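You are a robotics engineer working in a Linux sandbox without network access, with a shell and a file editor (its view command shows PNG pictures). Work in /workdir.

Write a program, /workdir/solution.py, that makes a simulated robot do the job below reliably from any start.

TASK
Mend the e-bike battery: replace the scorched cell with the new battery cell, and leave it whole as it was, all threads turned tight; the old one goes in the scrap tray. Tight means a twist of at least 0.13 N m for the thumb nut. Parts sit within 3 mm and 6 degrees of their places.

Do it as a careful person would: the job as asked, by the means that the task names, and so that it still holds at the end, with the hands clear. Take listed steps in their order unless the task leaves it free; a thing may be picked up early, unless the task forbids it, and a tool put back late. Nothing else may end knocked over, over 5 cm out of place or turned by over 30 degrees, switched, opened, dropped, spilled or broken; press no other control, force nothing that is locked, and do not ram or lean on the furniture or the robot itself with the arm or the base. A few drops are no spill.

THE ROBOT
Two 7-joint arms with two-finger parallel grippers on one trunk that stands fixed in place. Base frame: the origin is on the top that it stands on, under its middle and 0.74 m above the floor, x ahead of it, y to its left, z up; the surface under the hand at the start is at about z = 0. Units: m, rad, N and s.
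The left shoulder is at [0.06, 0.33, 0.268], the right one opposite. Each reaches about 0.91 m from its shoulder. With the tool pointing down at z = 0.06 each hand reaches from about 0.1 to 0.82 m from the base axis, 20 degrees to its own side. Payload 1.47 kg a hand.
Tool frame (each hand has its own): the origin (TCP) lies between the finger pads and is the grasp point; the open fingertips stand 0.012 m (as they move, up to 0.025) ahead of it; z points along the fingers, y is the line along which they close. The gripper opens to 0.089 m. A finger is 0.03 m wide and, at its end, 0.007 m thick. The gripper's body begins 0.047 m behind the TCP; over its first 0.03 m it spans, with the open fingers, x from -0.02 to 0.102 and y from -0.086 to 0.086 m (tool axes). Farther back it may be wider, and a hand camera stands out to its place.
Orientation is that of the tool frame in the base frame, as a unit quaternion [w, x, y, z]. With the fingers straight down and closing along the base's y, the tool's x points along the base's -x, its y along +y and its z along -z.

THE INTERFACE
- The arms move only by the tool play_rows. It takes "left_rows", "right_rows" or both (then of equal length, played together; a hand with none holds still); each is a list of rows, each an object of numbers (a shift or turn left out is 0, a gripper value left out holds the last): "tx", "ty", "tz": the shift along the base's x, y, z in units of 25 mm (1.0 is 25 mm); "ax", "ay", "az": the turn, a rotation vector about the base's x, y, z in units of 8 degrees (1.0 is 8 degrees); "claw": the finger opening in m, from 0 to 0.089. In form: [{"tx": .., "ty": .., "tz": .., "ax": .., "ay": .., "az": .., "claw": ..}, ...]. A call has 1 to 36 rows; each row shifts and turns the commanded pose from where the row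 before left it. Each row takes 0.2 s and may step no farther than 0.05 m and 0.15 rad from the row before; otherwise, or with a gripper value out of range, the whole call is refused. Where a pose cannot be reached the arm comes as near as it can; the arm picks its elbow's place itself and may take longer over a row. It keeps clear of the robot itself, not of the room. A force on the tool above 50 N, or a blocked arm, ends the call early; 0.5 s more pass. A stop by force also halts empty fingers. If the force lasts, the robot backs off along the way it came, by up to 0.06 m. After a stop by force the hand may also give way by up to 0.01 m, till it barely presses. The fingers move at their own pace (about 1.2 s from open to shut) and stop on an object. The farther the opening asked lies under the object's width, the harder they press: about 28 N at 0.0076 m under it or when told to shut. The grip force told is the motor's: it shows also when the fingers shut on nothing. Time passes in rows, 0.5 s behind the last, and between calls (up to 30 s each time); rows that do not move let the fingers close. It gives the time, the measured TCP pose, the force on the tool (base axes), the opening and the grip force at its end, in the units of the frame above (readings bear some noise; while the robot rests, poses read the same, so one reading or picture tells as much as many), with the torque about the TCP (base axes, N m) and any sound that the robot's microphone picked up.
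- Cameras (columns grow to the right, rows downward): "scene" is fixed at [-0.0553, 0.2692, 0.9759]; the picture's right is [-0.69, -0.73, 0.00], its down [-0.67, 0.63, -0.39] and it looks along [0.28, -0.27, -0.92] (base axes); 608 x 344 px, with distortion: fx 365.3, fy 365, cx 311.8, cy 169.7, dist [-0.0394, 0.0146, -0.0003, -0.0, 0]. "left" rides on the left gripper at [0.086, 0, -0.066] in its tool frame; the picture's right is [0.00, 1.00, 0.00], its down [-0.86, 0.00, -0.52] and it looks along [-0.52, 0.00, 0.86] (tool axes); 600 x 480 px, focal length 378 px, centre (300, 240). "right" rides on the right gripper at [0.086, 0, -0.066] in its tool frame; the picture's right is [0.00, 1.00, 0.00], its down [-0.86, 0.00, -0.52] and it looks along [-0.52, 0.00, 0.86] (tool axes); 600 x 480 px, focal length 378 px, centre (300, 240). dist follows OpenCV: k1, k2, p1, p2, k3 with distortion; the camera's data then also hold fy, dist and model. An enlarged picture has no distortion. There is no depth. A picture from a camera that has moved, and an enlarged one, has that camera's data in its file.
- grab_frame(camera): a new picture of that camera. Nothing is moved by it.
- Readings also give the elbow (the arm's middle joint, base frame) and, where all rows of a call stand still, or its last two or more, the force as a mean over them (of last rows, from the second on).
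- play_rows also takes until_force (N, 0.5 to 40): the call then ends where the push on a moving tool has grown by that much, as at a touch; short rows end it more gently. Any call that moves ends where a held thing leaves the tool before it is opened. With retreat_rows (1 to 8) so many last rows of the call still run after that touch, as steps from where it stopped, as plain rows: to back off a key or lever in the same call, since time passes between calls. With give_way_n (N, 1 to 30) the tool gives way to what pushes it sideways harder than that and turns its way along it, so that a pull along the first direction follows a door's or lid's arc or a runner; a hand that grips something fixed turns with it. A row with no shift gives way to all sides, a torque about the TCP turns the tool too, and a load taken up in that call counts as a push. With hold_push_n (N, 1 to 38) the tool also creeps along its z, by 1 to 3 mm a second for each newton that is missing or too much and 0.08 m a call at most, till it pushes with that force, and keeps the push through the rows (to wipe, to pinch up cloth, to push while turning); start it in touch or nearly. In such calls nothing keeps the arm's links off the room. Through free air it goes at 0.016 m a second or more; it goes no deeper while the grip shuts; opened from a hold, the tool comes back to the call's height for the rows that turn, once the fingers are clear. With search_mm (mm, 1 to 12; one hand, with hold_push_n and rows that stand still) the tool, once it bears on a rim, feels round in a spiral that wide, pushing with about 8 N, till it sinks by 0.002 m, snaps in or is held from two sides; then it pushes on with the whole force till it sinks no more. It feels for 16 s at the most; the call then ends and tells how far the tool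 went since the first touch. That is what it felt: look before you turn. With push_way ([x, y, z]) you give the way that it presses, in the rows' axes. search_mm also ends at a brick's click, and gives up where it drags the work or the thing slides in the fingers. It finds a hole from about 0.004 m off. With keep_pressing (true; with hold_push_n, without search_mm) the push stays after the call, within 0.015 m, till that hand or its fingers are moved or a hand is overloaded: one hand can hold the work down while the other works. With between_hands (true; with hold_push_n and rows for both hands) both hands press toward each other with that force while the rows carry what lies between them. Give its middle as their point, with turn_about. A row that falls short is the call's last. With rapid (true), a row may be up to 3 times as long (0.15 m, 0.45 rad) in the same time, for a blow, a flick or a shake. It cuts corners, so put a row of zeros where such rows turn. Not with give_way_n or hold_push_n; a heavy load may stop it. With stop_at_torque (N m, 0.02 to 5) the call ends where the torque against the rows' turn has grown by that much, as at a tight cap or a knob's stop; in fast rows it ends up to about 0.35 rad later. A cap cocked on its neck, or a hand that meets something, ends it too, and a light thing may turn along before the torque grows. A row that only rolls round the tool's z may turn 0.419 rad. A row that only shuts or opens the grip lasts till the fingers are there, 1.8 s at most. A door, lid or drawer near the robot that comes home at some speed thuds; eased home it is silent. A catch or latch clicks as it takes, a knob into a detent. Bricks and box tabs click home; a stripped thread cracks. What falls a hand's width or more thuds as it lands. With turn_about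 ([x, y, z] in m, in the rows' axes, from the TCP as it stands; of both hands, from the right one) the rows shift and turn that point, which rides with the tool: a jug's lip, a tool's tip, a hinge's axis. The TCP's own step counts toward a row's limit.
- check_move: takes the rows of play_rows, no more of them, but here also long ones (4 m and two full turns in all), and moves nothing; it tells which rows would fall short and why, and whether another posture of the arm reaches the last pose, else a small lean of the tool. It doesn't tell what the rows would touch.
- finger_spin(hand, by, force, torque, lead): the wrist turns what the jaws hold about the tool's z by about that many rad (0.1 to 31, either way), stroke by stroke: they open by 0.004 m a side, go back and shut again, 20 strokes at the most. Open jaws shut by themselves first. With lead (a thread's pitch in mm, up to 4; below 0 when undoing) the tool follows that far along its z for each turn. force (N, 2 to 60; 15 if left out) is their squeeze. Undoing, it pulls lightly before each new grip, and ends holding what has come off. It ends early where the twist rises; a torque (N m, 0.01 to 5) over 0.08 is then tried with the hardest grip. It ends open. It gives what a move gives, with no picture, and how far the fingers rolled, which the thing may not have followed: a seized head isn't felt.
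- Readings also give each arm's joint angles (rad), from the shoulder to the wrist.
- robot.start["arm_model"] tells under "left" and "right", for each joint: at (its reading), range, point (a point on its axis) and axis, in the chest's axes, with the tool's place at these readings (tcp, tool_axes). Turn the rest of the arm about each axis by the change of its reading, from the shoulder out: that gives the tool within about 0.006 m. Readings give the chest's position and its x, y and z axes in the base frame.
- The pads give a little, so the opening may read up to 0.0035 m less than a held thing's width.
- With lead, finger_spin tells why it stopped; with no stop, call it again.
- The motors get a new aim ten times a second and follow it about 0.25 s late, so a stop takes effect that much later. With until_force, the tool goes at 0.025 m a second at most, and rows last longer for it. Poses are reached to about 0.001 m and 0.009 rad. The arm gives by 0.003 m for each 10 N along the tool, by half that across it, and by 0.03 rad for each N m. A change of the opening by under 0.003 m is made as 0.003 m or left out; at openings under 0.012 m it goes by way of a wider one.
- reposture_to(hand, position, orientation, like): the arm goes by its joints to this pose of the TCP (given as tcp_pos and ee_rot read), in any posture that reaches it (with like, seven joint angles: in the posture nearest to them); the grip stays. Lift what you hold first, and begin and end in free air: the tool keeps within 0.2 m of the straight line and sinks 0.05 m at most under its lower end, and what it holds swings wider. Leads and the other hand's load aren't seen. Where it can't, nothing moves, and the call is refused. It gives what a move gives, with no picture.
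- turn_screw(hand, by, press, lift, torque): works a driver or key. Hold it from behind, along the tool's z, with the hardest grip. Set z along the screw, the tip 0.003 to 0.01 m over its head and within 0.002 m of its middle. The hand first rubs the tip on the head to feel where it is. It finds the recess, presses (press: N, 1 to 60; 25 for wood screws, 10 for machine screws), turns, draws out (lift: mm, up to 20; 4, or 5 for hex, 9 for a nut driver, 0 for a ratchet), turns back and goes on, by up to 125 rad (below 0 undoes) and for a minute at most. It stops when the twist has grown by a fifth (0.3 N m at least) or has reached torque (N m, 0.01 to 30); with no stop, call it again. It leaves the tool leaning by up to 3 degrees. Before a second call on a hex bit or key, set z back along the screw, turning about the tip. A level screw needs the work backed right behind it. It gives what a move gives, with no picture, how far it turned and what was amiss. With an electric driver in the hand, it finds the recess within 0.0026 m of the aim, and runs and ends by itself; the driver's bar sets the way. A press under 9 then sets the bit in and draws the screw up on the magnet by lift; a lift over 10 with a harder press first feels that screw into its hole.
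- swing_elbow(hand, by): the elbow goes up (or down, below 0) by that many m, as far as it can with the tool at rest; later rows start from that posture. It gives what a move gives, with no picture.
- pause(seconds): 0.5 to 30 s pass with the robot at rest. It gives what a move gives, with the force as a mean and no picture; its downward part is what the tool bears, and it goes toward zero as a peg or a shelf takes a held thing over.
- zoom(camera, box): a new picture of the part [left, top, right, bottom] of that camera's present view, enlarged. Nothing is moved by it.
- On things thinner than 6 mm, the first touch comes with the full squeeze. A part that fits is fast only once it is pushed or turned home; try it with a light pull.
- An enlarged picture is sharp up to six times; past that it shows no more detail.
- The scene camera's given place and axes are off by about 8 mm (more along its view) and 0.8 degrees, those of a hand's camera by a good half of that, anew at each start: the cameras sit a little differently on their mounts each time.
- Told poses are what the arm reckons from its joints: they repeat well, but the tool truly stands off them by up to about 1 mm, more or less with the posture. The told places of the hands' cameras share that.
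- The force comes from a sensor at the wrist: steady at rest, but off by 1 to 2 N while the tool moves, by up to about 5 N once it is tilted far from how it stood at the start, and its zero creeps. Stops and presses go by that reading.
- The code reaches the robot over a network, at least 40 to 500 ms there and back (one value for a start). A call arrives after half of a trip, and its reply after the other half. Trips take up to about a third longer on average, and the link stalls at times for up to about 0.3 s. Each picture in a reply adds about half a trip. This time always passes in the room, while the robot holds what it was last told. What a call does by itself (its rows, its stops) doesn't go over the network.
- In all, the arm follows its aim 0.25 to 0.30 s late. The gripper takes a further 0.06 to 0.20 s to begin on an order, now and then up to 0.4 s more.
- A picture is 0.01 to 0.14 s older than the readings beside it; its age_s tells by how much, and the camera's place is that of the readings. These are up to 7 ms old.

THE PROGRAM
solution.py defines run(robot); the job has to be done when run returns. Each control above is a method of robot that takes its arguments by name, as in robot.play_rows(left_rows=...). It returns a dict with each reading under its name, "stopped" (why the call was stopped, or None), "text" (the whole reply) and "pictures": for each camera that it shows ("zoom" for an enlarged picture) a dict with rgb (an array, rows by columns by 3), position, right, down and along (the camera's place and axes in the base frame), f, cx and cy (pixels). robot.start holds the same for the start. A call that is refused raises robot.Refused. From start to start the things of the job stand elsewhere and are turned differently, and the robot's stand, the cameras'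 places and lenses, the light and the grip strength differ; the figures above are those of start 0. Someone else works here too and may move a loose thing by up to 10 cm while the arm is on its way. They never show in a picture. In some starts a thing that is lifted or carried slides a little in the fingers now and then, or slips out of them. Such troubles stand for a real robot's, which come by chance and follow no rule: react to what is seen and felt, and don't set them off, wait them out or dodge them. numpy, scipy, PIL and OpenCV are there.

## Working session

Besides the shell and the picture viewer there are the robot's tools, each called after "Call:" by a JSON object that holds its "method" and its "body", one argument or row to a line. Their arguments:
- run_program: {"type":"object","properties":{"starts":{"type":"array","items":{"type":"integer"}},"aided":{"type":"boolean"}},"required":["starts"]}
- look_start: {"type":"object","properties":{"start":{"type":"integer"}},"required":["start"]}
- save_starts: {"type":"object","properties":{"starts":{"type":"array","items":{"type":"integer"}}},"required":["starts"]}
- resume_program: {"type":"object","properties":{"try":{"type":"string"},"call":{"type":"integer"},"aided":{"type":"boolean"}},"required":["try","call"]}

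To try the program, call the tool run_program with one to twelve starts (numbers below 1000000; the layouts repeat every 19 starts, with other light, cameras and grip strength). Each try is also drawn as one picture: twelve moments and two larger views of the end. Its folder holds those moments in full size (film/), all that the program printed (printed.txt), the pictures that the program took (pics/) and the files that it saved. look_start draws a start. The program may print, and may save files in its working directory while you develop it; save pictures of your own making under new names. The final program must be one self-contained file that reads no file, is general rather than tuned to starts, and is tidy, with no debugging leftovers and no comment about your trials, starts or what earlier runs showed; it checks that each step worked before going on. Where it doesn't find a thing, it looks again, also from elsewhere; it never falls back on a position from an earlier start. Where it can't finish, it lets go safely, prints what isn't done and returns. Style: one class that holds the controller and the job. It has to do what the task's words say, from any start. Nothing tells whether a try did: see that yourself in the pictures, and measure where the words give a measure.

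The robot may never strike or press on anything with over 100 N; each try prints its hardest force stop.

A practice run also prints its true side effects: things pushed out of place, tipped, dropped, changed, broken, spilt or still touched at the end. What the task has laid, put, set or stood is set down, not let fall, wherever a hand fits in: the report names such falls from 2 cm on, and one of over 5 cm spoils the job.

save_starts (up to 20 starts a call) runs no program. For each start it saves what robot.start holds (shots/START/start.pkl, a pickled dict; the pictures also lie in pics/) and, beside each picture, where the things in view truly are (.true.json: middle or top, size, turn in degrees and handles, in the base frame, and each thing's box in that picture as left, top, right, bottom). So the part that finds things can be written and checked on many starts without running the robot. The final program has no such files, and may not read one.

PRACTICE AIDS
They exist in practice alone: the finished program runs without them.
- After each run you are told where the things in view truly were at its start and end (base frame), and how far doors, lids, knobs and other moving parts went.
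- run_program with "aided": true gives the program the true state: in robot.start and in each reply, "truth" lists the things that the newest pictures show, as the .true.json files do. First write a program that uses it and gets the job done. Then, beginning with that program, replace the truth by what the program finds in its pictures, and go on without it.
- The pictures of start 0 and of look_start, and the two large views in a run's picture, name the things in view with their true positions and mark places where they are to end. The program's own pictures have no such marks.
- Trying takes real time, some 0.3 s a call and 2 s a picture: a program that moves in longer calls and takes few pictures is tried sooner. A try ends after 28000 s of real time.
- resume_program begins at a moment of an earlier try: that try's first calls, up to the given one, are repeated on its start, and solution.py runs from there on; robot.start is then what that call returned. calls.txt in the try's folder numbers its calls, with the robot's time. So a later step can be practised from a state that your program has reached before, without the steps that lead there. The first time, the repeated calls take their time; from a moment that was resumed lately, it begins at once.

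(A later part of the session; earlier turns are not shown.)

```bash
cd /workdir && cat src/f_job.py; ./lg.sh 063_start202 165 330 170 | head -90
```

```text
    # ---- The job ----

    def take_off(self, name):
        """Take the cover, a nut or the bar off the battery and set it down on the table."""
        if name not in self.places:
            self.places[name] = self.on_axis(*SEATS[name])
        if self.seated(name) or self.on_battery(self.places[name], 0.03) or self.in_tray(self.places[name]):
            if 'nut' in name and self.seated(name):
                self.unscrew(name)
            else:
                self.fetch(name)
            self.put_aside()

    def open_cover(self):
        self.take_off('cover')
        self.set_battery(self.seats['cover'])
        self.places.update({name: self.on_axis(*SEATS[name]) for name in ('bar', 'first nut', 'second nut')})

    def grip_suits(self):
        """Whether the held thing can go to its place as it is gripped."""
        name, tool = self.held['name'], self.tool_for(np.zeros(5))
        lean, aside = {'cover': (5, 0.01), 'bar': (30, 0.1), 'old cell': (180, 0.1), 'new cell': (20, 0.004)}.get(name, (5, 0.002))
        return abs(tool[4]) < lean and np.hypot(*tool[:2]) < aside and not self.held['twist']

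    def bring(self, name, deliver, tilt=0.0):
        """Take a thing and deliver it. Till the grip suits that, set it down on the table and take it anew."""
        for _ in range(4):
            self.fetch(name, tilt)
            if self.grip_suits() and deliver():
                return
            if self.held:
                self.put_aside()
        raise RuntimeError(f'the {name} cannot be brought to its place')

    def find_old_cell(self):
        first, second = self.seats['first nut'], self.seats['second nut']
        self.set_battery(pose((first + second) / 2, bearing(first - second)))
        share = self.inspect_row()[1]
        green, brown = share('green', 0.036, 0.054), share('brown', 0.036, 0.054)
        self.site = np.argmax(brown - green)
        self.must(bool(green[self.site] < 0.4), 'no cell looks scorched')
        self.must(bool(share('red', 0.066, 0.073)[self.site] > 0.4), 'the new cell would have to go in upside down')
        self.places['old cell'] = self.on_axis(CELL_SITES[self.site], CELL_HEIGHT)

    def scrap_old_cell(self):
        self.find_tray()
        fell, self.fallen = 'old cell' in self.fallen, self.fallen - {'old cell'}
        if fell or not self.in_tray(self.places['old cell']):
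            spare = apart(self.places['tray'], self.posts['right']) + 0.02 - 0.235
            tilt = 0 if spare > 0 else np.degrees(np.arcsin(max(spare / WRIST, -0.5))) - 3
            self.bring('old cell', self.set_in_tray, tilt)
            self.find_tray()
            self.find('old cell')
            self.must(bool(self.in_tray(self.places['old cell'])), 'the old cell is not in the tray')

    def find_tray(self):
        self.work_with('right')
        self.move(WIDE)
        tray = self.places['tray']
        away = (tray[:2] - self.posts['right']) / apart(tray, self.posts['right'])
        self.approach([pose((*(tray[:2] + out * away), up), self.radial_yaw(tray) + off)]
                      for up, out, off in itertools.product((0.2, 0.3), (0, 0.04, 0.08, 0.12), (0, 45, -45)))
        self.find('tray')

    def set_in_tray(self):
        """Carry the held cell over the tray, see that the tray is still there, and set the cell down in it."""
        if self.hover(self.tray_places(), ('tray',)) is None:
            return False
        place, share = self.spot('tray', [self.look()], self.places['tray'], 0.14)
        if share > 0.58 and apart(place, self.places['tray']) > 0.012:
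            self.places['tray'] = place
        return self.put(self.tray_places(), ('tray',))

    def tray_places(self):
        """Places in the tray for the held cell: upright, or about level if it was taken lying."""
        tray, lean, (width, _, length) = self.places['tray'], self.held['tilt'], CELL['size']
        if abs(lean) > 58:
            return [pose((*tray[:2], TRAY_FLOOR + (width + length * np.sin(np.radians(abs(dip)))) / 2),
                         tray[3] + turn, dip - 90 * np.sign(lean))
                    for dip in (0, -15, 15) for turn in (0, 180, 20, -20, 160, -160)]
        away = (tray[:2] - self.posts['right']) / apart(tray, self.posts['right'])
        return [pose((*(tray[:2] + out * away), TRAY_FLOOR + length / 2), self.radial_yaw(tray) + off)
                for out in (0, 0.012, 0.022) for off in sorted(range(-180, 180, 30), key=abs)]

    def fit_new_cell(self):
        name = 'new cell'
        self.seats[name] = self.seats['old cell']
        if not self.seated(name) or self.places[name][2] > CELL_HEIGHT + 0.007:
            self.bring(name, lambda: self.seat((self.over_seat(self.battery[3] + flip) for flip in (0, 180)), 0.008))
            self.let_go()
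        self.find(name)
        self.must(bool(self.seated(name) and self.places[name][2] < CELL_HEIGHT + 0.007),
                  'the new cell is not in its seat')

    def put_on(self, name):
        if 'nut' in name:
            if self.seated(name):
                self.take_off(name)
            self.bring(name, lambda: self.screw_on(name))
            return
        self.bring(name, lambda: self.seat([self.over_seat()], 0.0045 if name == 'cover' else 0.003))
        if name == 'cover':
            self.press_home()
        self.let_go()

    def recover(self):
        """After a setback: set down what is held, or open the fingers and draw back. Look for what was lost."""
        if self.held:
            self.put_aside()
        else:
            self.move(min(max(0.04, float(self.sensed('grip_width')) + 0.01), WIDE), slack=0.1)
            self.move(backed(self.aim, np.clip(0.16 - self.aim[2], 0, 0.08)), slack=0.1)
            if not self.lost:
                self.stand_ready()
        while self.lost:
            self.find(self.lost[-1])
            self.lost.pop()

    def give_up(self):
        """Let go safely: at a free place or, failing that, on whatever is under the hand."""
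        if self.held and self.attempt(self.put_aside, 1) and self.held:
            self.move(raised(self.aim, -self.aim[2]), step=0.005, slack=1, until_force=5)
            self.let_go()
        self.stand_ready()

    def attempt(self, step, tries=8):
        """Do a step, recovering from setbacks. Gives the last trouble if it does not work."""
        last = None
        for _ in range(tries):
            try:
                if last:
                    self.recover()
                step()
                return None
            except (RuntimeError, ArithmeticError, LookupError, ValueError) as trouble:
                last = trouble
        return last

    def run(self):
        steps = [('look the table over', self.survey), ('take the cover off', self.open_cover),
                 *((f'take the {name} off', lambda name=name: self.take_off(name))
                   for name in ('first nut', 'second nut', 'bar')),
                 ('find the scorched cell', self.find_old_cell),
                 ('put the scorched cell in the scrap tray', self.scrap_old_cell),
                 ('fit the new cell', self.fit_new_cell),
                 *((f'put the {name} back on', lambda name=name: self.put_on(name))
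                   for name in ('bar', 'second nut', 'first nut', 'cover'))]
        for done, (title, step) in enumerate(steps):
            trouble = self.attempt(step)
            if trouble:
                self.attempt(self.give_up, 2)
                print(f'Stopped because {trouble}. Not done:', '; '.join(title for title, _ in steps[done:]))
                return
        self.attempt(self.stand_ready, 2)
        print('The battery is mended.')


def run(robot):
    BatteryMender(robot).run()
 168 358.6 > measure_load
 173 364.6 play 31 aim [0.1478 -0.1846 0.1307 -121.137 -13.2079] at [0.2789, 0.0116, 0.1329] w 0.0 g 17.4 F [-0.5, -0.2, -0.1] J [0.5,0.1,0.6,2.2,-0.2,1.1,-0.4] !! stoppe
 173 364.6 < approach RAISED the old cell slipped out of the fingers
 173 364.6 < scrap_old_cell RAISED the old cell slipped out of the fingers
 173 364.6 > recover
 176 366.9 TRUTH scorched cell [0.278, 0.097, 0.011] -14.0 90
 176 366.9 < spot old cell [<view 176>] [0.2789 0.009 0.0982 -90.1172 0.2138] 0.3 = [[0.1299 -0.2345 0.0105 -43.2641 -90.], 0.2941] (4.2s)
 178 374.2 < approach = [[0.22 0.02 0.36 -114.5672 0.]] 
 179 374.2 < spot old cell [<view 179>] [0.2789 0.009 0.0982 -90.1172 0.2138] 0.3 = [[0.2275 0.0939 0.113 -180. 0.], 0.7325] (4.3s)
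 179 374.2 > scrap_old_cell
 182 383.9 < approach = [[0.1671 -0.1527 0.2 -121.137 0.]] 
 183 383.9 < spot tray [<view 183>] [0.1464 -0.1869 0.013 -53.7679 0.] 0.14 = [[0.1466 -0.1869 0.013 -53.7381 0.], 0.7832] (0.7s)
 183 383.9 > fetch old cell -13.19
 183 383.9 > pick old cell ~ 0.042
 186 389.2 < approach = [[0.2353 0.1134 0.2256 -111.5673 -13.1861], [0.2319 0.1049 0.1866 -111.5673 -13.1861], [0.2285 0.0964 0.1477 -111.5673 -13.1861], [0.2285 0.0964 0
 186 389.2 > cell_in_seat old cell
 186 389.2 > inspect_row
 188 392.8 < approach = [[0.2745 0.1305 0.19 -179.8409 0.]] 
 189 392.8 < inspect_row = [<view 189>, ~] 
 189 392.8 < sunk <view 189> [0.2241 0.142 0.043 -89.8409 0.] = 0.0045 
 189 392.8 < cell_in_seat = [None, 0] 
 190 392.8 < spot old cell [<view 190>] [0.2275 0.0939 0.113 -180. 0.] 0.14 = [[0.2775 0.0971 0.0105 -104.9892 -90.], 0.6071] 
 190 392.8 < pick RAISED the old cell does not lie as it did
 190 392.8 < fetch RAISED the old cell does not lie as it did
 190 392.8 < scrap_old_cell RAISED the old cell does not lie as it did
 190 392.8 > recover
 194 399.8 < approach = [[0.38 -0.33 0.36 -180. 0.]] 
 195 400.9 > scrap_old_cell
 198 405.7 < approach = [[0.1673 -0.1527 0.2 -121.1737 0.]] 
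 199 405.7 < spot tray [<view 199>] [0.1466 -0.1869 0.013 -53.7381 0.] 0.14 = [[0.1467 -0.1869 0.013 -53.6675 0.], 0.7743] (0.6s)
 199 405.7 > fetch old cell -13.16
 199 405.7 > pick old cell ~ 0.032
 200 408.4 < pick = False 
 200 408.4 > pick old cell ~ 0.032
 201 409.2 < pick = False 
 201 409.2 > pick old cell ~ 0.089
 202 410.9 < pick = False 
 204 414.4 < approach = [[0.38 -0.33 0.36 -180. 0.]] 
 206 419.1 > pick old cell ~ 0.032
 207 420.8 < pick = False 
 207 420.8 > pick old cell ~ 0.032
 208 421.6 < pick = False 
 208 421.6 > pick old cell ~ 0.089
 209 423.3 < pick = False 
 212 428.1 > pick old cell ~ 0.032
 213 430.0 < pick = False 
 213 430.0 > pick old cell ~ 0.032
 214 430.8 < pick = False 
 214 430.8 > pick old cell ~ 0.089
 215 432.6 < pick = False 
 215 432.6 > shift_cover old cell
 215 432.6 > fetch cover
 215 432.6 > pick cover ~ 0.089
 218 438.1 < approach = [[0.3386 0.0909 0.18 -90.8333 0.], [0.3402 0.2009 0.18 -90.8333 0.], [0.3402 0.2009 0.07 -90.8333 0.], [0.3402 0.2009 0.092 -90.8333 0.], [0.3402 
 219 438.1 < spot cover [<view 219>] [0.3402 0.2009 0.046 -90.8333 0.] 0.14 = [[0.3399 0.2008 0.046 -90.9523 0.], 0.9758] (0.9s)
 227 448.8 > put ~
 230 458.9 < approach = [[0.37 -0.27 0.107 -179.8409 0.], [0.37 -0.27 0.07 -179.8409 0.], [0.37 -0.27 0.15 -179.8409 0.], [0.37 -0.27 0.07 -179.8409 0.]] 
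 231 461.1 play 14 {'until_force': 3.0} aim [0.37 -0.27 0.052 -179.8409 0.] at [0.3706, -0.2715, 0.0837] w 0.056 g 26.8 F [-0.4, 0.1, -1.9] J [0.1,-0.3,0.1,2.8,0.0,0.6,0.
 231 461.1 < touch_down [0.37 -0.27 0.07 -179.8409 0.] = 0.0137 
 232 462.2 play 8 {'until_force': 8} aim [0.37 -0.27 0.052 -179.8409 0.] at [0.3705, -0.2715, 0.0835] w 0.056 g 27.4 F [-0.3, -0.1, -1.7] J [0.1,-0.3,0.1,2.8,0.0,0.6,0.2]
 232 462.2 < touch_down [0.37 -0.27 0.07 -179.8409 0.] 8 = 0.0135 
 234 464.8 > pick old cell ~ 0.032
 235 466.7 < pick = False 
 235 466.7 > pick old cell ~ 0.032
 236 467.5 < pick = False 
 236 467.5 > pick old cell ~ 0.089
 239 474.2 < approach = [[0.29 0.0938 0.1032 -194.9892 0.], [0.29 0.0938 0.0632 -194.9892 0.], [0.29 0.0938 0.0232 -194.9892 0.], [0.29 0.0938 0.0452 -194.9892 0.], [0.29
 240 474.2 < spot old cell [<view 240>] [0.2775 0.0971 0.0105 -104.9892 -90.] 0.14 = [[0.2775 0.0964 0.0105 -104.472 -90.], 0.8214] (0.6s)
 248 483.7 > put_aside
 248 483.7 > put ~
 260 495.3 < approach = [[0.3808 0.1892 0.0602 -44.8409 0.], [0.3808 0.1892 0.0232 -44.8409 0.], [0.3808 0.1892 0.1032 -44.8409 0.], [0.3808 0.1892 0.0232 -44.8409 0.]] (
 261 498.2 play 14 {'until_force': 3.0} aim [0.3808 0.1892 0.0052 -44.8409 0.] at [0.3808, 0.1887, 0.0232] w 0.0701 g 26.9 F [-0.5, -0.3, 0.5] J [0.9,0.7,0.2,1.6,-0.2,0.8
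 261 498.2 < touch_down [0.3808 0.1892 0.0232 -44.8409 0.] = 2.63e-05 
 264 500.5 TRUTH battery cover [0.371, -0.272, 0.046] -180.0 0
 264 500.5 TRUTH scorched cell [0.392, 0.178, 0.011] 135.0 90
 264 500.5 < spot old cell [<view 264>] [0.39 0.1795 0.0105 44.9719 -90.] 0.14 = [[0.392 0.1796 0.0105 45.7991 -90.], 0.8214] 
 264 500.5 > fetch old cell -13.16
 264 500.5 > pick old cell ~ 0.032
 267 507.8 < approach = [[0.3386 0.1247 0.0899 -134.2009 45.], [0.3584 0.145 0.0616 -134.2009 45.], [0.3781 0.1653 0.0333 -134.2009 45.], [0.3781 0.1653 0.0413 -134.2009 
 268 507.8 < spot old cell [<view 268>] [0.392 0.1796 0.0105 45.7991 -90.] 0.14 = [[0.3934 0.1799 0.0105 45.2633 -90.], 0.8125] (0.5s)
 282 526.9 < approach = [[0.1472 -0.1641 0.116 -91.214 -45.], [0.1472 -0.1641 0.059 -91.214 -45.], [0.1484 -0.1075 0.1156 -91.214 -45.], [0.1472 -0.1641 0.059 -91.214 -45
 283 526.9 < spot tray [<view 283>] [0.1467 -0.1869 0.013 -53.6675 0.] 0.14 = [[0.1494 -0.1874 0.013 -52.0948 0.], 0.5833] (0.7s)
 283 526.9 > put [[0.1467 -0.1869 0.039 -121.214 0.], [0.1467 -0.1869 0.039 -151.214 0.], [0.1467 -0.1869 0.039 -91.214 0.], [0.1467 -0.1869 0.039 -181.214 0.], [0.1467 -
 287 530.5 < approach = [[0.1472 -0.1641 0.116 -91.214 -45.], [0.1472 -0.1641 0.059 -91.214 -45.], [0.1484 -0.1075 0.1156 -91.214 -45.], [0.1472 -0.1641 0.059 -91.214 -45
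 288 534.5 play 19 {'until_force': 3.0} aim [0.1472 -0.1641 0.041 -91.214 -45.] at [0.1476, -0.1639, 0.0568] w 0.0208 g 27.9 F [-1.5, 0.4, 0.4] J [1.8,0.1,-0.5,2.6,-0.2,1
 288 534.5 < touch_down [0.1472 -0.1641 0.059 -91.214 -45.] = -0.002199 
 293 541.6 < approach = [[0.1675 -0.1526 0.2 -121.214 0.]] 
 294 541.6 TRUTH scorched cell [0.147, -0.187, 0.039] 91.0 0
 294 541.6 < spot tray [<view 294>] [0.1467 -0.1869 0.013 -53.6675 0.] 0.14 = [[0.1464 -0.1872 0.013 -53.7338 0.], 0.7788] (0.6s)
 295 541.6 < spot old cell [<view 295>] [0.1471 -0.1866 0.0367 -91.2339 0.] 0.14 = [None, 0] 
```

```bash
cd /workdir && ./lg.sh 063_start202 294 400 200 | head -60; cat src/c_vision.py
```

```text
 294 541.6 TRUTH scorched cell [0.147, -0.187, 0.039] 91.0 0
 294 541.6 < spot tray [<view 294>] [0.1467 -0.1869 0.013 -53.6675 0.] 0.14 = [[0.1464 -0.1872 0.013 -53.7338 0.], 0.7788] (0.6s)
 295 541.6 < spot old cell [<view 295>] [0.1471 -0.1866 0.0367 -91.2339 0.] 0.14 = [None, 0] 
 297 545.8 < approach = [[0.27 -0.12 0.36 -135. 0.]] 
 298 545.8 TRUTH thumb nut [0.111, 0.09, 0.007] 16.0 0
 298 545.8 TRUTH thumb nut [0.289, -0.122, 0.007] 178.0 0
 298 545.8 < spot old cell [<view 298>] [0.1471 -0.1866 0.0367 -91.2339 0.] 0.3 = [[0.2575 0.0396 0.0885 -0.3679 -90.], 0.7578] (3.9s)
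 298 545.8 < scrap_old_cell RAISED the old cell is not in the tray
 298 545.8 > recover
 301 554.1 > scrap_old_cell
 304 558.2 < approach = [[0.1671 -0.1529 0.2 -121.1662 0.]] 
 305 558.2 < spot tray [<view 305>] [0.1464 -0.1872 0.013 -53.7338 0.] 0.14 = [[0.1466 -0.187 0.013 -53.8067 0.], 0.7832] (0.6s)
 305 558.2 > fetch old cell -13.21
 305 558.2 > pick old cell ~ 0.032
 308 566.7 < approach = [[0.1917 0.04 0.1776 -0.3679 -35.], [0.2146 0.0399 0.1448 -0.3679 -35.], [0.2375 0.0397 0.1121 -0.3679 -35.], [0.2375 0.0397 0.1201 -0.3679 -35.], [0.2089 0.0399 0.161 -0.3679 
 309 566.7 < spot old cell [<view 309>] [0.2575 0.0396 0.0885 -0.3679 -90.] 0.14 = [[0.3015 0.1003 0.0105 -55.612 -90.], 0.2679] (0.8s)
 311 572.9 < approach = [[0.22 0.02 0.36 -114.5672 0.]] 
 312 572.9 < spot old cell [<view 312>] [0.2575 0.0396 0.0885 -0.3679 -90.] 0.3 = [[0.2281 0.094 0.113 0. 0.], 0.7682] (4.8s)
 312 572.9 < pick RAISED the old cell does not lie as it did
 312 572.9 < fetch RAISED the old cell does not lie as it did
 312 572.9 < scrap_old_cell RAISED the old cell does not lie as it did
 312 572.9 > recover
 315 581.4 > scrap_old_cell
 318 586.4 < approach = [[0.1673 -0.1528 0.2 -121.2006 0.]] 
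 319 586.4 < spot tray [<view 319>] [0.1466 -0.187 0.013 -53.8067 0.] 0.14 = [[0.1467 -0.1868 0.013 -53.8006 0.], 0.7832] (0.6s)
 319 586.4 > fetch old cell -13.16
 319 586.4 > pick old cell ~ 0.042
 322 591.7 < approach = [[0.2358 0.1134 0.2256 -111.6306 -13.1624], [0.2325 0.105 0.1866 -111.6306 -13.1624], [0.2291 0.0965 0.1477 -111.6306 -13.1624], [0.2291 0.0965 0.1557 -111.6306 -13.1624], [0.2
 322 591.7 > cell_in_seat old cell
 322 591.7 > inspect_row
 324 595.3 < approach = [[0.2745 0.1305 0.19 -179.8409 0.]] 
 325 595.3 < inspect_row = [<view 325>, ~] 
 325 595.3 < sunk <view 325> [0.2241 0.142 0.043 -89.8409 0.] = 0.004 
 325 595.3 < cell_in_seat = [None, 0] 
 326 595.3 < spot old cell [<view 326>] [0.2281 0.094 0.113 0. 0.] 0.14 = [[0.2291 0.0947 0.113 0. 0.], 0.2456] (0.5s)
 328 600.4 < approach = [[0.17 0.08 0.36 -105.0184 45.]] 
 329 600.4 < spot old cell [<view 329>] [0.2281 0.094 0.113 0. 0.] 0.3 = [[0.2215 0.0938 0.113 0. 0.], 0.8629] 
 331 604.0 < approach = [[0.229 0.1134 0.2256 -110.8627 -13.1624], [0.2257 0.1049 0.1866 -110.8627 -13.1624], [0.2225 0.0964 0.1477 -110.8627 -13.1624], [0.2225 0.0964 0.1557 -110.8627 -13.1624], [0.2
 331 604.0 > cell_in_seat old cell
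 331 604.0 > inspect_row
 333 607.8 < approach = [[0.2745 0.1305 0.19 -179.8409 0.]] 
 334 607.8 < inspect_row = [<view 334>, ~] 
 334 607.8 < sunk <view 334> [0.2241 0.142 0.043 -89.8409 0.] = 0.004 
 334 607.8 < cell_in_seat = [None, 0] 
 335 607.8 < spot old cell [<view 335>] [0.2215 0.0938 0.113 0. 0.] 0.14 = [[0.1594 0.2094 0.0105 177.8833 -90.], 0.6429] 
 335 607.8 < pick RAISED the old cell does not lie as it did
 335 607.8 < fetch RAISED the old cell does not lie as it did
 335 607.8 < scrap_old_cell RAISED the old cell does not lie as it did
 335 607.8 > recover
 339 614.8 < approach = [[0.38 -0.33 0.36 -180. 0.]] 
 340 616.4 > scrap_old_cell
 343 621.2 < approach = [[0.1674 -0.1526 0.2 -121.187 0.]] 
 344 621.2 < spot tray [<view 344>] [0.1467 -0.1868 0.013 -53.8006 0.] 0.14 = [[0.1464 -0.1869 0.013 -53.8634 0.], 0.7788] (0.6s)
 344 621.2 > fetch old cell -13.2
 344 621.2 > pick old cell ~ 0.032
 345 623.6 < pick = False 
 345 623.6 > pick old cell ~ 0.032
 348 629.6 < approach = [[0.1594 0.2094 0.11 -2.1167 0.], [0.1594 0.2094 0.07 -2.1167 0.], [0.1594 0.2094 0.03 -2.1167 0.], [0.1594 0.2094 0.052 -2.1167 0.], [0.1594 0.2094 0.062 -2.1167 0.]] 
 349 629.6 < spot old cell [<view 349>] [0.1594 0.2094 0.0105 177.8833 -90.] 0.14 = [[0.1591 0.2071 0.035 177.8833 0.], 0.01786] 
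 353 636.1 < approach = [[0.17 0.08 0.36 -105.0184 45.]] 
    # ---- Seeing ----

    def snapshot(self, hand, picture):
        """A picture with the tool's pose, and with its colours told relative to those of the blue table."""
        told = Rotation.from_matrix(np.stack([picture[key] for key in ('right', 'down', 'along')], 1)).as_matrix()
        tool = told @ LENS_AXES.T
        light = np.log(cv2.GaussianBlur(picture['rgb'].astype(np.float32), (0, 0), 0.9) + 4)
        tone = np.dstack([light[..., 0] - light[..., 1], light[..., 2] - light[..., 1], light.mean(axis=2)])
        some = tone[::4, ::4].reshape(-1, 3)
        some = some[some[:, 2] > 3.5]
        if hand not in self.table_tone:
            blueness = some[:, 1] - some[:, 0]
            self.table_tone[hand] = np.median(some[blueness > np.percentile(blueness, 95) - 0.1], axis=0)
        for _ in range(3):
            alike = np.linalg.norm(some[:, :2] - self.table_tone[hand][:2], axis=1) < 0.08
            if alike.mean() > 0.03:
                self.table_tone[hand] = np.median(some[alike], axis=0)
        return dict(hand=hand, rgb=picture['rgb'], tone=tone - self.table_tone[hand], tool=tool,
                    tcp=picture['position'] - tool @ LENS_PLACE[hand], width=self.reading[hand + '_grip_width'],
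                    f=picture['f'], centre=np.array([picture['cx'], picture['cy']]) - 0.5)

    def lens(self, hand, error=None):
        """The camera's true place and axes in the tool frame."""
        error = self.lens_error[hand] if error is None else error
        return LENS_PLACE[hand] + LENS_AXES @ error[:3], LENS_AXES @ Rotation.from_rotvec(error[3:]).as_matrix()

    @staticmethod
    def finger_marks(dark):
        """For the largest dark patch in each half of a mask, its innermost column and its top row."""
        labels = ndimage.label(ndimage.binary_opening(dark, iterations=6))[0]
        for side, half in zip((-1, 1), np.hsplit(labels[len(labels) // 2:], 2)):
            rows, columns = np.nonzero(labels == 1 + np.bincount(half.ravel(), minlength=2)[1:].argmax())
            end = np.sort(rows)[30]
            yield side * np.sort(side * columns[rows < end + 400])[30], end

    def calibrate(self, views):
        """Find how a camera sits on its mount from where the open fingertips show in its pictures."""
        hand, top = views[0]['hand'], 260
        grey = np.percentile([view['rgb'][top:].max(axis=2) for view in views], 70, axis=0).astype(np.float32)
        grey = cv2.resize(grey, None, fx=4, fy=4) / np.median(grey[:40])

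        def misfit(error, marks):
            origin, lens_axes = self.lens(hand, error)
            view = dict(views[0], origin=origin, axes=lens_axes)
            shown = [np.diag(self.project(view, np.array([PAD_EDGE, FINGER_END]) * [1, side, 1])) for side in (-1, 1)]
            return np.r_[np.ravel(shown - marks) / 0.5, error[:3] / 0.003, error[3:] / 0.005]

        fits = []
        for darkness in (0.62, 0.55, 0.48, 0.41):
            marks = np.add(list(self.finger_marks(grey < darkness)), 0.5) / 4 + [-0.5, top - 0.5]
            fits.append(least_squares(misfit, np.zeros(6), x_scale=0.001, args=(marks,)))
            if np.linalg.norm(fits[-1].fun[:4]) < 1:
                break
        self.lens_error[hand] = min(fits, key=lambda fit: np.linalg.norm(fit.fun[:4])).x

    def develop(self, view):
        """Give a snapshot the camera's true pose and the mask of what the fingers leave free, and map it."""
        origin, lens_axes = self.lens(view['hand'])
        view.update(origin=view['tcp'] + view['tool'] @ origin, axes=view['tool'] @ lens_axes, masks={})
        free = np.ones(view['rgb'].shape[:2], np.uint8)
        for spans in hand_boxes(view['width'] - 0.001)[0]:
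            pixels = self.project(view, box(spans) @ view['tool'].T + view['tcp'])
            cv2.fillConvexPoly(free, cv2.convexHull(pixels.clip(-5000, 5000).astype(np.int32)), 0)
        view['free'] = free.astype(np.float32)
        self.carve(view)
        return view

    def grab(self):
        return self.snapshot(self.hand, self.call('grab_frame', camera=self.hand)['pictures'][self.hand])

    def look(self):
        """Take a picture with the hand in free air, which also tells finely where the hand stands."""
        view = self.develop(self.grab())
        self.follow(view)
        return view

    @staticmethod
    def project(view, points):
        local = (points - view['origin']) @ view['axes']
        return local[..., :2] / np.maximum(local[..., 2:], 1e-4) * view['f'] + view['centre']

    @staticmethod
    def sample(image, pixels):
        return ndimage.map_coordinates(image, [pixels[..., 1], pixels[..., 0]], order=1)

    def mask(self, view, colour):
        """How surely each pixel has a colour, from 0 to 1. A plus joins colours."""
        if '+' in colour:
            return np.minimum(1, sum(self.mask(view, part) for part in colour.split('+')))
        if colour not in view['masks']:
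            red, blue, light = np.moveaxis(view['tone'], -1, 0)
            off_table = ramp(np.hypot(red, blue), 0.09, 0.16)
            hue, depth = np.degrees(np.arctan2(blue + 0.17, red - 0.22)), np.hypot(blue + 0.17, red - 0.22)

            def tinted(middle, spread, least):
                return ramp(np.abs(wrap(hue - middle)), spread + 4, spread - 4) * ramp(depth, least - 0.1, least + 0.1)

            view['masks'][colour] = (view['free'] * {
                'table': lambda: (1 - off_table) * ramp(light, -1.5, -1.3),
                'grey': lambda: off_table * ramp(depth, 0.2, 0.14) * ramp(blue, -0.23, -0.2) * ramp(light, -1.7, -1.5),
                'green': lambda: tinted(-165, 35, 0.4),
                'red': lambda: tinted(0, 25, 0.33),
                'orange': lambda: tinted(-46, 18, 0.4),
                'brass': lambda: np.maximum(tinted(-78, 24, 0.2), off_table * ramp(light, 0.45, 0.65)),
                'wood': lambda: tinted(-48, 20, 0.3) * ramp(light, -1.4, -1.2),
                'brown': lambda: tinted(-45, 35, 0.17) * ramp(light, 0.0, -0.2),
            }[colour]()).astype(np.float32)
        return view['masks'][colour]

    def carve(self, view, margin=3):
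        """Lower the height map to the rays that meet bare table or flat wood, but for a margin of some pixels."""
        for colour, level, holes in (('table', 0, 1), ('wood', 0.03, 25)):
            bare = cv2.morphologyEx((self.mask(view, colour) > 0.5).astype(np.uint8), cv2.MORPH_OPEN, np.ones((3, 3)))
            _, labels, patches, _ = cv2.connectedComponentsWithStats(bare)
            bare = (bare * (patches[labels, cv2.CC_STAT_AREA] > 2500)).astype(np.float32)
            bare = cv2.erode(cv2.dilate(bare, np.ones((holes, holes))), np.ones((holes + 2 * margin,) * 2))
            for z in np.arange(level, CLUTTER_TOP, 0.01):
                higher = (self.heights > z + 0.005) & (self.heights < WALL)
                pixels = self.project(view, np.c_[self.grid[higher], np.full(higher.sum(), z)])
                self.heights[higher] = np.where(self.sample(bare, pixels) > 0.9, z, self.heights[higher])

    def candidates(self, name, views, near, radius):
        """Places within a radius, at the height and tilt of near, where the views show a thing's colours."""
        thing, step = THINGS[name], 0.004
        points = block(np.maximum(np.subtract(thing['size'], 0.008), 0), step)
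        colours = np.where(('cell' in name) & (points[:, 2] > thing['size'][2] / 2 - RED_END), 'red', thing['colour'])
        points = placed(points, pose((0, 0, near[2]), 0, near[4]))
        layers = np.linspace(points[:, 2].min(), points[:, 2].max(), 1 + 2 * (np.ptp(points[:, 2]) > 0.03))
        layer = np.abs(points[:, 2:] - layers).argmin(axis=1)
        rim = int(np.abs(points[:, :2]).max() / step) + 8
        count = int(radius / step) + rim
        grid = near[:2] + step * (np.moveaxis(np.indices((2 * count + 1,) * 2), 0, -1) - count)
        parts = []
        for index, colour in sorted(set(zip(layer, colours))):
            inside = points[(layer == index) & (colours == colour)]
            level = np.dstack([grid, np.full(grid.shape[:2], inside[:, 2].mean())])
            hits, misses = (sum(self.sample(self.mask(view, shade), self.project(view, level)) for view in views)
                            for shade in (colour, 'table'))
            parts.append((inside, ((hits - 2 * misses) / (hits + 2 * misses + 0.3)).astype(np.float32)))
        yaws = [0] if thing['round'] and not near[4] else range(0, 360 if near[4] else 180, 4)
        scores = np.zeros((len(yaws), *grid.shape[:2]))
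        for score, yaw in zip(scores, yaws):
            for inside, evidence in parts:
                body = np.zeros((2 * rim + 1,) * 2, np.float32)
                body[tuple((placed(inside, pose((0, 0, 0), yaw))[:, :2] / step + rim).round().astype(int).T)] = 1
                ring = cv2.dilate(body, np.ones((11, 11))) - cv2.dilate(body, np.ones((5, 5)))
                score += (cv2.filter2D(evidence, -1, body / body.sum())
                          - cv2.filter2D(np.maximum(evidence, 0), -1, 0.7 * ring / ring.sum())) / len(parts)
        best = np.where(np.linalg.norm(grid - near[:2], axis=2) <= radius, scores.max(axis=0), -1)
        for _ in range(5):
            peak = np.unravel_index(best.argmax(), best.shape)
            if best[peak] < 0.12:
                return
            yaw = yaws[scores[:, peak[0], peak[1]].argmax()]
            yield pose((*grid[peak], near[2]), near[3] + wrap(yaw - near[3], 360 if near[4] else 180), near[4])
            best[np.linalg.norm(grid - grid[peak], axis=2) < max(0.03, thing['size'][0] / 3)] = -1

    @staticmethod
    def outlines(name):
        """The convex pieces that show a thing's pose: their corners, and 1 if its colour is inside, else -1."""
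        size = THINGS[name]['size']
        if THINGS[name]['round']:
            turns = np.linspace(0, 2 * np.pi, 20, endpoint=False)
            ends = (0.6, 1) if 'nut' in name else (-1, 1)
            return [(np.array([[np.cos(a), np.sin(a), end] for a in turns for end in ends]) * size / 2, 1)]
        plates = [(block(PLATE_SIZE) + [x, 0, size[2] / 2], -1) for x in PLATES if name == 'bar']
        return [(block(size), 1)] + plates

    def edges(self, view, name, at, reach):
        """Points of a thing's outline in view, with the normals there and where along them the edge is seen."""
        on_red = 'cell' in name and self.in_tray(at)
        colour = THINGS[name]['colour'] + '+red' * ('cell' in name and not on_red)
        half = np.divide(THINGS[name]['size'], 2)
        nearest = placed(np.clip((view['origin'] - at[:3]) @ axes(at), -half, half), at)
        towards = Rotation.align_vectors([nearest - view['origin']], [[0, 0, 1]])[0].as_matrix()
        found = []
        for corners, sign in self.outlines(name):
            flat = self.project(dict(view, axes=towards), placed(corners, at)).astype(np.float32)
            loop = corners[cv2.convexHull(flat, clockwise=False, returnPoints=False)[:, 0]]
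            for start, end in zip(loop, np.roll(loop, -1, axis=0)):
                count = int(np.linalg.norm(end - start) / 0.002) + 1
                found += [(start + (end - start) * (k + 0.5) / count, (end - start) * sign) for k in range(count)]
        points, runs = np.moveaxis(np.array(found), 1, 0)
        pixels = self.project(view, placed(points, at))
        tangents = self.project(view, placed(points + 1e-3 * runs, at)) - pixels
        normals = tangents[:, ::-1] * [1, -1] / (np.linalg.norm(tangents, axis=1)[:, None] + 1e-12)
        probes = pixels[:, None] + normals[:, None] * np.arange(-reach, reach + 1)[:, None]
        shown = (self.sample(view['free'], probes).min(axis=1) > 0.99) & (points[:, 2] < (half[2] - RED_END if on_red else 1))
        profile = self.sample(self.mask(view, colour), probes[shown])
        sharp = (profile[:, :2].max(axis=1) > 0.7) & (profile[:, -2:].min(axis=1) < 0.3)
        offsets = np.where(sharp, profile.sum(axis=1) - reach - 0.5, np.nan)
        return points[shown], normals[shown], pixels[shown] + normals[shown] * offsets[:, None]

    def fit(self, name, views, at, in_hand=False, aloft=False, with_ends=False):
        """Fit a thing's outline to the views. Gives its pose and the share of the outline that they bear out."""
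        x, y, z, yaw, tilt = np.diag([1, 1, 1, 300, 300])
        ways = [pose(axes(at)[:, 0])] if in_hand else [x, y] + [yaw] * bool(at[4] or not THINGS[name]['round'])
        if in_hand or aloft:
            ways += [z, tilt]
        for reach in (12, 8, 5, 4):
            edges = [self.edges(view, name, at, reach) for view in views]

            def misfit(change):
                return np.concatenate([
                    ((self.project(view, placed(points, at + change @ ways)) - seen) * normals).sum(axis=1)
                    for view, (points, normals, seen) in zip(views, edges)])

            change = least_squares(lambda change: np.r_[np.nan_to_num(misfit(change)), change / 0.01],
                                   np.zeros(len(ways)), loss='soft_l1', x_scale=0.001).x
            borne = np.abs(misfit(change)) < 2.5
            at = at + change @ ways
        shares = [borne.sum() / max(len(borne), 12)]
        if with_ends:
            ends = np.abs(np.concatenate([points[:, 0] for points, _, _ in edges])) > THINGS[name]['size'][0] / 2 - 1e-4
            shares.append(1.5 * borne[ends].sum() / max(ends.sum(), 6))
        return self.by_bore(views[-1], at) if 'nut' in name else at, min(shares)

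    def likeliest(self, name, views, places):
        """Of some poses of a thing, the one whose outline the views bear out best."""
        def support(place):
            seen = np.concatenate([self.edges(view, name, place, 9)[2][:, 0] for view in views])
            return np.isfinite(seen).sum() - 5 * np.isnan(seen).sum()

        return max(places, key=support)

    def sag(self, view, at):
        """How far the top of the held cover lies under a pose, going by how wide it looks row by row."""
        _, width, height = THINGS['cover']['size']
        grey, depths = ndimage.median_filter(self.mask(view, 'grey')[:220], (1, 9)) > 0.5, []
        for row in range(0, 220, 5):
            left, right = 300 - np.argmin(grey[row, 300::-1]), 300 + np.argmin(grey[row, 300:])
            if left < 280 and right > 320:
                ray = view['axes'] @ np.r_[[(left + right) / 2, row] - view['centre'], view['f']]
                depths.append(at[2] + height / 2 - view['origin'][2] - ray[2] * width / (right - left))
        return np.median(depths) if len(depths) > 10 else 0.0

    def bore_shift(self, view, at, way=(0, 0, -1), span=(-0.0045, 0.0065)):
        """How far along a way from a pose a nut lies, going by its dark bore. None if it does not lie flat."""
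        shifts = np.arange(span[0] - 0.0065, span[1] + 0.0066, 0.00025)
        line = raised(at, NUT['size'][2] / 2)[:3] + np.outer(shifts, way)
        light = self.sample(view['tone'][..., 2], self.project(view, line))
        contrast = np.convolve(light, np.repeat([1, 0, -1.5, 0, 1], [12, 6, 17, 6, 12]) / 24, 'valid')
        return shifts[26 + contrast.argmax()] if contrast.max() > 0.9 else None

    def by_bore(self, view, at):
        """A nut's pose, put right by its bore: one that lies upside down seems nearer by its outline."""
        ray = at[:3] - view['origin']
        out = np.hypot(*ray[:2])
        away = ray * [1, 1, 0] / out
        return shifted(at, away * (self.bore_shift(view, at, away, (0, min(0.01 * out / abs(ray[2]), 0.015))) or 0))

    def sunk(self, view, at):
        """How far along its axis a cell lies under a pose, going by where its red end begins. None if unseen."""
        spine, heights = axes(at)[:, 2], np.arange(-0.012, 0.05, 0.0005)
        side = np.cross(spine, np.cross(view['origin'] - at[:3], spine))
        if np.linalg.norm(side) < 0.4 * np.linalg.norm(view['origin'] - at[:3]):
            return None
        line = at[:3] + side / np.linalg.norm(side) * CELL['size'][0] / 2 + heights[:, None] * spine
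        red = self.sample(self.mask(view, 'red'), self.project(view, line)) > 0.5
        starts = [k for k in range(8, len(red) - 12) if red[k:k + 12].all() and not red[k - 8:k].any()]
        return CELL['size'][2] / 2 - RED_END - heights[starts[0]] if starts else None
```

```bash
cd /workdir && cat tmp/v6.py; python tmp/v6.py 063_start202:295 063_start202:298; grep -h "spot old cell" runs/063_start2{11,14,45,46,48}/log.txt | sed 's/  */ /g' | cut -c1-200
```

```text
"""v6.py run:call ...: the first picture at or after a call"""
import sys; sys.path.insert(0,'/workdir')
from rep import *
ims=[]
for a in sys.argv[1:]:
    r,n=a.split(':'); n=int(n); it=records(r); next(it)
    for k,(name,arg,rep) in enumerate(it,1):
        if k>=n and name=='grab_frame':
            im=rep['pictures'][arg['camera']]['rgb'][...,::-1].copy(); cv2.putText(im,'%s:%d'%(r[-3:],k),(5,24),0,.8,(0,255,255),2); ims.append(im); break
mont(ims,4,0.66)
 189 386.7 < spot old cell [<view 189>] [ 0.1651 -0.2059 0.0389 -130.157 0. ] 0.14 = [[ 0.1665 -0.2047 0.0389 -180. 0. ], 0.8805] 
 184 377.8 < spot old cell [<view 184>] [ 0.293 -0.1447 0.0399 -141.5713 0. ] 0.14 = [[ 0.292 -0.1446 0.0399 -180. 0. ], 0.6892] (0.6s)
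 177 379.6 < spot old cell [<view 177>] [ 0.1708 -0.0605 0.0356 -104.793 0. ] 0.14 = [[ 0.168 -0.068 0.035 -180. 0. ], 0.6696] (0.5s)
 181 383.7 < spot old cell [<view 181>] [ 0.168 -0.068 0.035 -180. 0. ] 0.14 = [[ 0.1661 -0.0699 0.035 -180. 0. ], 0.6786] (0.6s)
 206 412.9 < spot old cell [<view 206>] [ 0.1573 -0.2395 0.0398 -137.0714 0. ] 0.14 = [[ 0.1643 -0.2322 0.0398 -180. 0. ], 0.8411] 
 187 395.9 < spot old cell [<view 187>] [ 0.2997 -0.2284 0.0391 -157.1555 0. ] 0.14 = [[ 0.3002 -0.2287 0.0391 -157.1555 0. ], 0.7753] 
 185 393.4 < spot old cell [<view 185>] [ 0.1475 -0.18 0.0408 -120.5938 0. ] 0.14 = [[ 0.1471 -0.1794 0.0408 -180. 0. ], 0.8147] 
```

View /workdir/tmp/a.png

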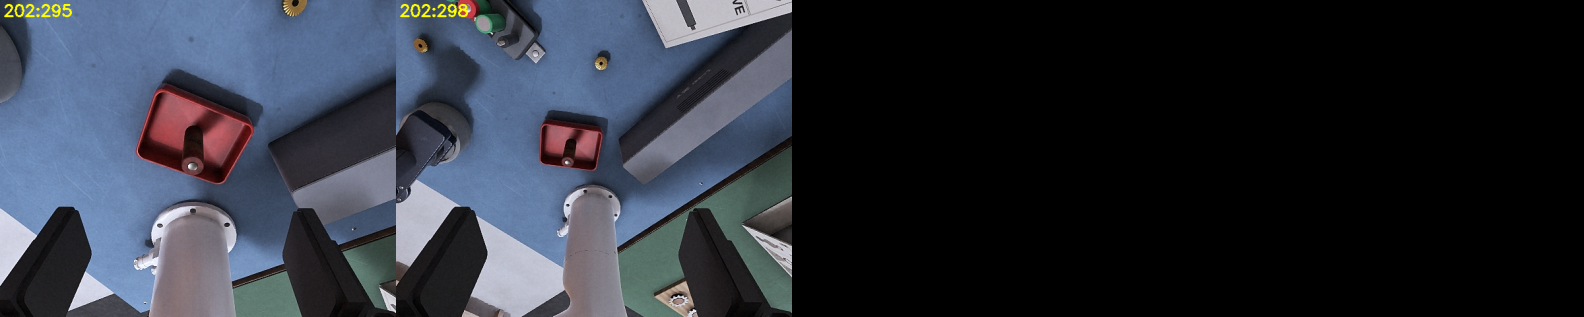

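```bash
cd /workdir && cat rep.py; cat tmp/st.py; python tmp/v6.py 063_start202:179 063_start202:312 063_start202:329 063_start202:335
```

```text
"""offline access to recorded runs"""
import sys,pickle,glob,os; sys.path.insert(0,'/workdir')
import numpy as np, cv2
from devsol import *
def path(r):
    return r if os.path.isdir(str(r)) else sorted(glob.glob('/workdir/runs/%s*'%r))[0]
def records(r):
    with open(path(r)+'/rec.pkl','rb') as f:
        while True:
            try: yield pickle.load(f)
            except (EOFError,pickle.UnpicklingError): return
class Fake:
    Refused=ValueError
    def __init__(s,start): s.start=start
def load(r,only=None):
    """mender with calibration, dict of views by call number, truth"""
    it=records(r); S=next(it); m=BatteryMender(Fake(S)); m.carve=lambda v:None
    V={}; shots=[m.snapshot(h,S['pictures'][h]) for h in LENS_PLACE]; n0={'left':0,'right':0}
    for n,(name,a,rep) in enumerate(it,1):
        if isinstance(rep,str): continue
        if 'left_tcp_pos' in rep: m.reading=rep
        if name=='grab_frame':
            h=a['camera']; survey=n0[h]<len(LOOKOUTS[h]); n0[h]+=1
            if survey or only is None or n in only:
                v=m.snapshot(h,rep['pictures'][h]); v['n']=n; v['truth']={t['name']:t for t in rep.get('truth',[])}; V[n]=v
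                if survey: shots.append(v)
    for h in LENS_PLACE: m.calibrate([s for s in shots if s['hand']==h])
    for v in list(V.values())+shots[:2]: m.develop(v)
    m.shots=shots
    return m,V
def draw(m,v,items=(),colour=None,gain=1):
    im=v['rgb'][...,::-1].copy() if colour is None else cv2.cvtColor((m.mask(v,colour)*255).astype(np.uint8),cv2.COLOR_GRAY2BGR)
    for name,at in items:
        for corners,sign in m.outlines(name):
            cv2.polylines(im,[(cv2.convexHull(m.project(v,placed(corners,at)).astype(np.float32))*16).clip(-1e6,1e6).astype(np.int32)],True,(0,0,255),1,cv2.LINE_AA,4)
    cv2.putText(im,str(v.get('n','')),(5,20),0,0.6,(0,255,255),2)
    return im
def mont(ims,cols=3,scale=1,out='/workdir/tmp/a.png'):
    ims=[cv2.resize(i,None,fx=scale,fy=scale,interpolation=cv2.INTER_AREA if scale<1 else cv2.INTER_CUBIC) for i in ims]
    while len(ims)%cols: ims.append(np.zeros_like(ims[0]))
    cv2.imwrite(out,np.vstack([np.hstack(ims[i:i+cols]) for i in range(0,len(ims),cols)]))
class Stop(BaseException): pass
class Replay:
    """answers calls from a recording; check_move is answered by a stub when the order differs"""
    Refused=ValueError
    def __init__(s,r,upto=10**9):
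        s.it=records(r); s.start=next(s.it); s.n=0; s.upto=upto; s.pending=None
    def __getattr__(s,name):
        def f(**a):
            while True:
                rec=s.pending or next(s.it,None); s.pending=None
                if rec is None or s.n>=s.upto: raise Stop()
                if name=='check_move' and rec[0]!=name: s.pending=rec; return {'text':'every row is in reach'}
                s.n+=1
                if rec[0]=='check_move' and name!='check_move': continue
                if rec[0]!=name: print('diverged at',s.n,rec[0],name); raise Stop()
                if isinstance(rec[2],str): raise ValueError(rec[2])
                return rec[2]
        return f
def replay(r,upto=10**9):
    m=Dev(Replay(r,upto),'/workdir/tmp/log.txt')
    try: m.run()
    except Stop: pass
    return m
def hmap(m,marks=(),sc=3):
    im=cv2.applyColorMap((np.clip(m.ground()/0.3,0,1)**.5*255).astype(np.uint8),cv2.COLORMAP_JET)
    for name,p in marks: im[m.footprint(name,p)]=255
    return cv2.resize(im[::-1,::-1],None,fx=sc,fy=sc,interpolation=cv2.INTER_NEAREST)
"""st.py run call: state at a call, map to tmp/a.png"""
import sys; sys.path.insert(0,'/workdir')
from rep import *
def state(run,call):
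    st=None
    with open(path(run)+'/states.pkl','rb') as f:
        while True:
            try: s=pickle.load(f)
            except EOFError: break
            if s['calls']<=call: st=s
    return st
def mender(run,call):
    m=BatteryMender(Fake(next(records(run)))); m.__dict__.update(state(run,call)); return m
if __name__=='__main__':
    ims=[]
    for a in sys.argv[1:]:
        r,c=a.split(':'); m=mender(r,int(c)); print(a,m.calls,{k:v.round(3).tolist() for k,v in m.places.items() if k not in FIXTURES})
        im=cv2.applyColorMap((np.clip(m.ground((),0)/0.3,0,1)**.5*255).astype(np.uint8),cv2.COLORMAP_JET)
        im[map_cells(m.aim[:2])]=255
        ims.append(cv2.resize(im[::-1,::-1],None,fx=2,fy=2,interpolation=cv2.INTER_NEAREST))
    mont(ims,2)
```

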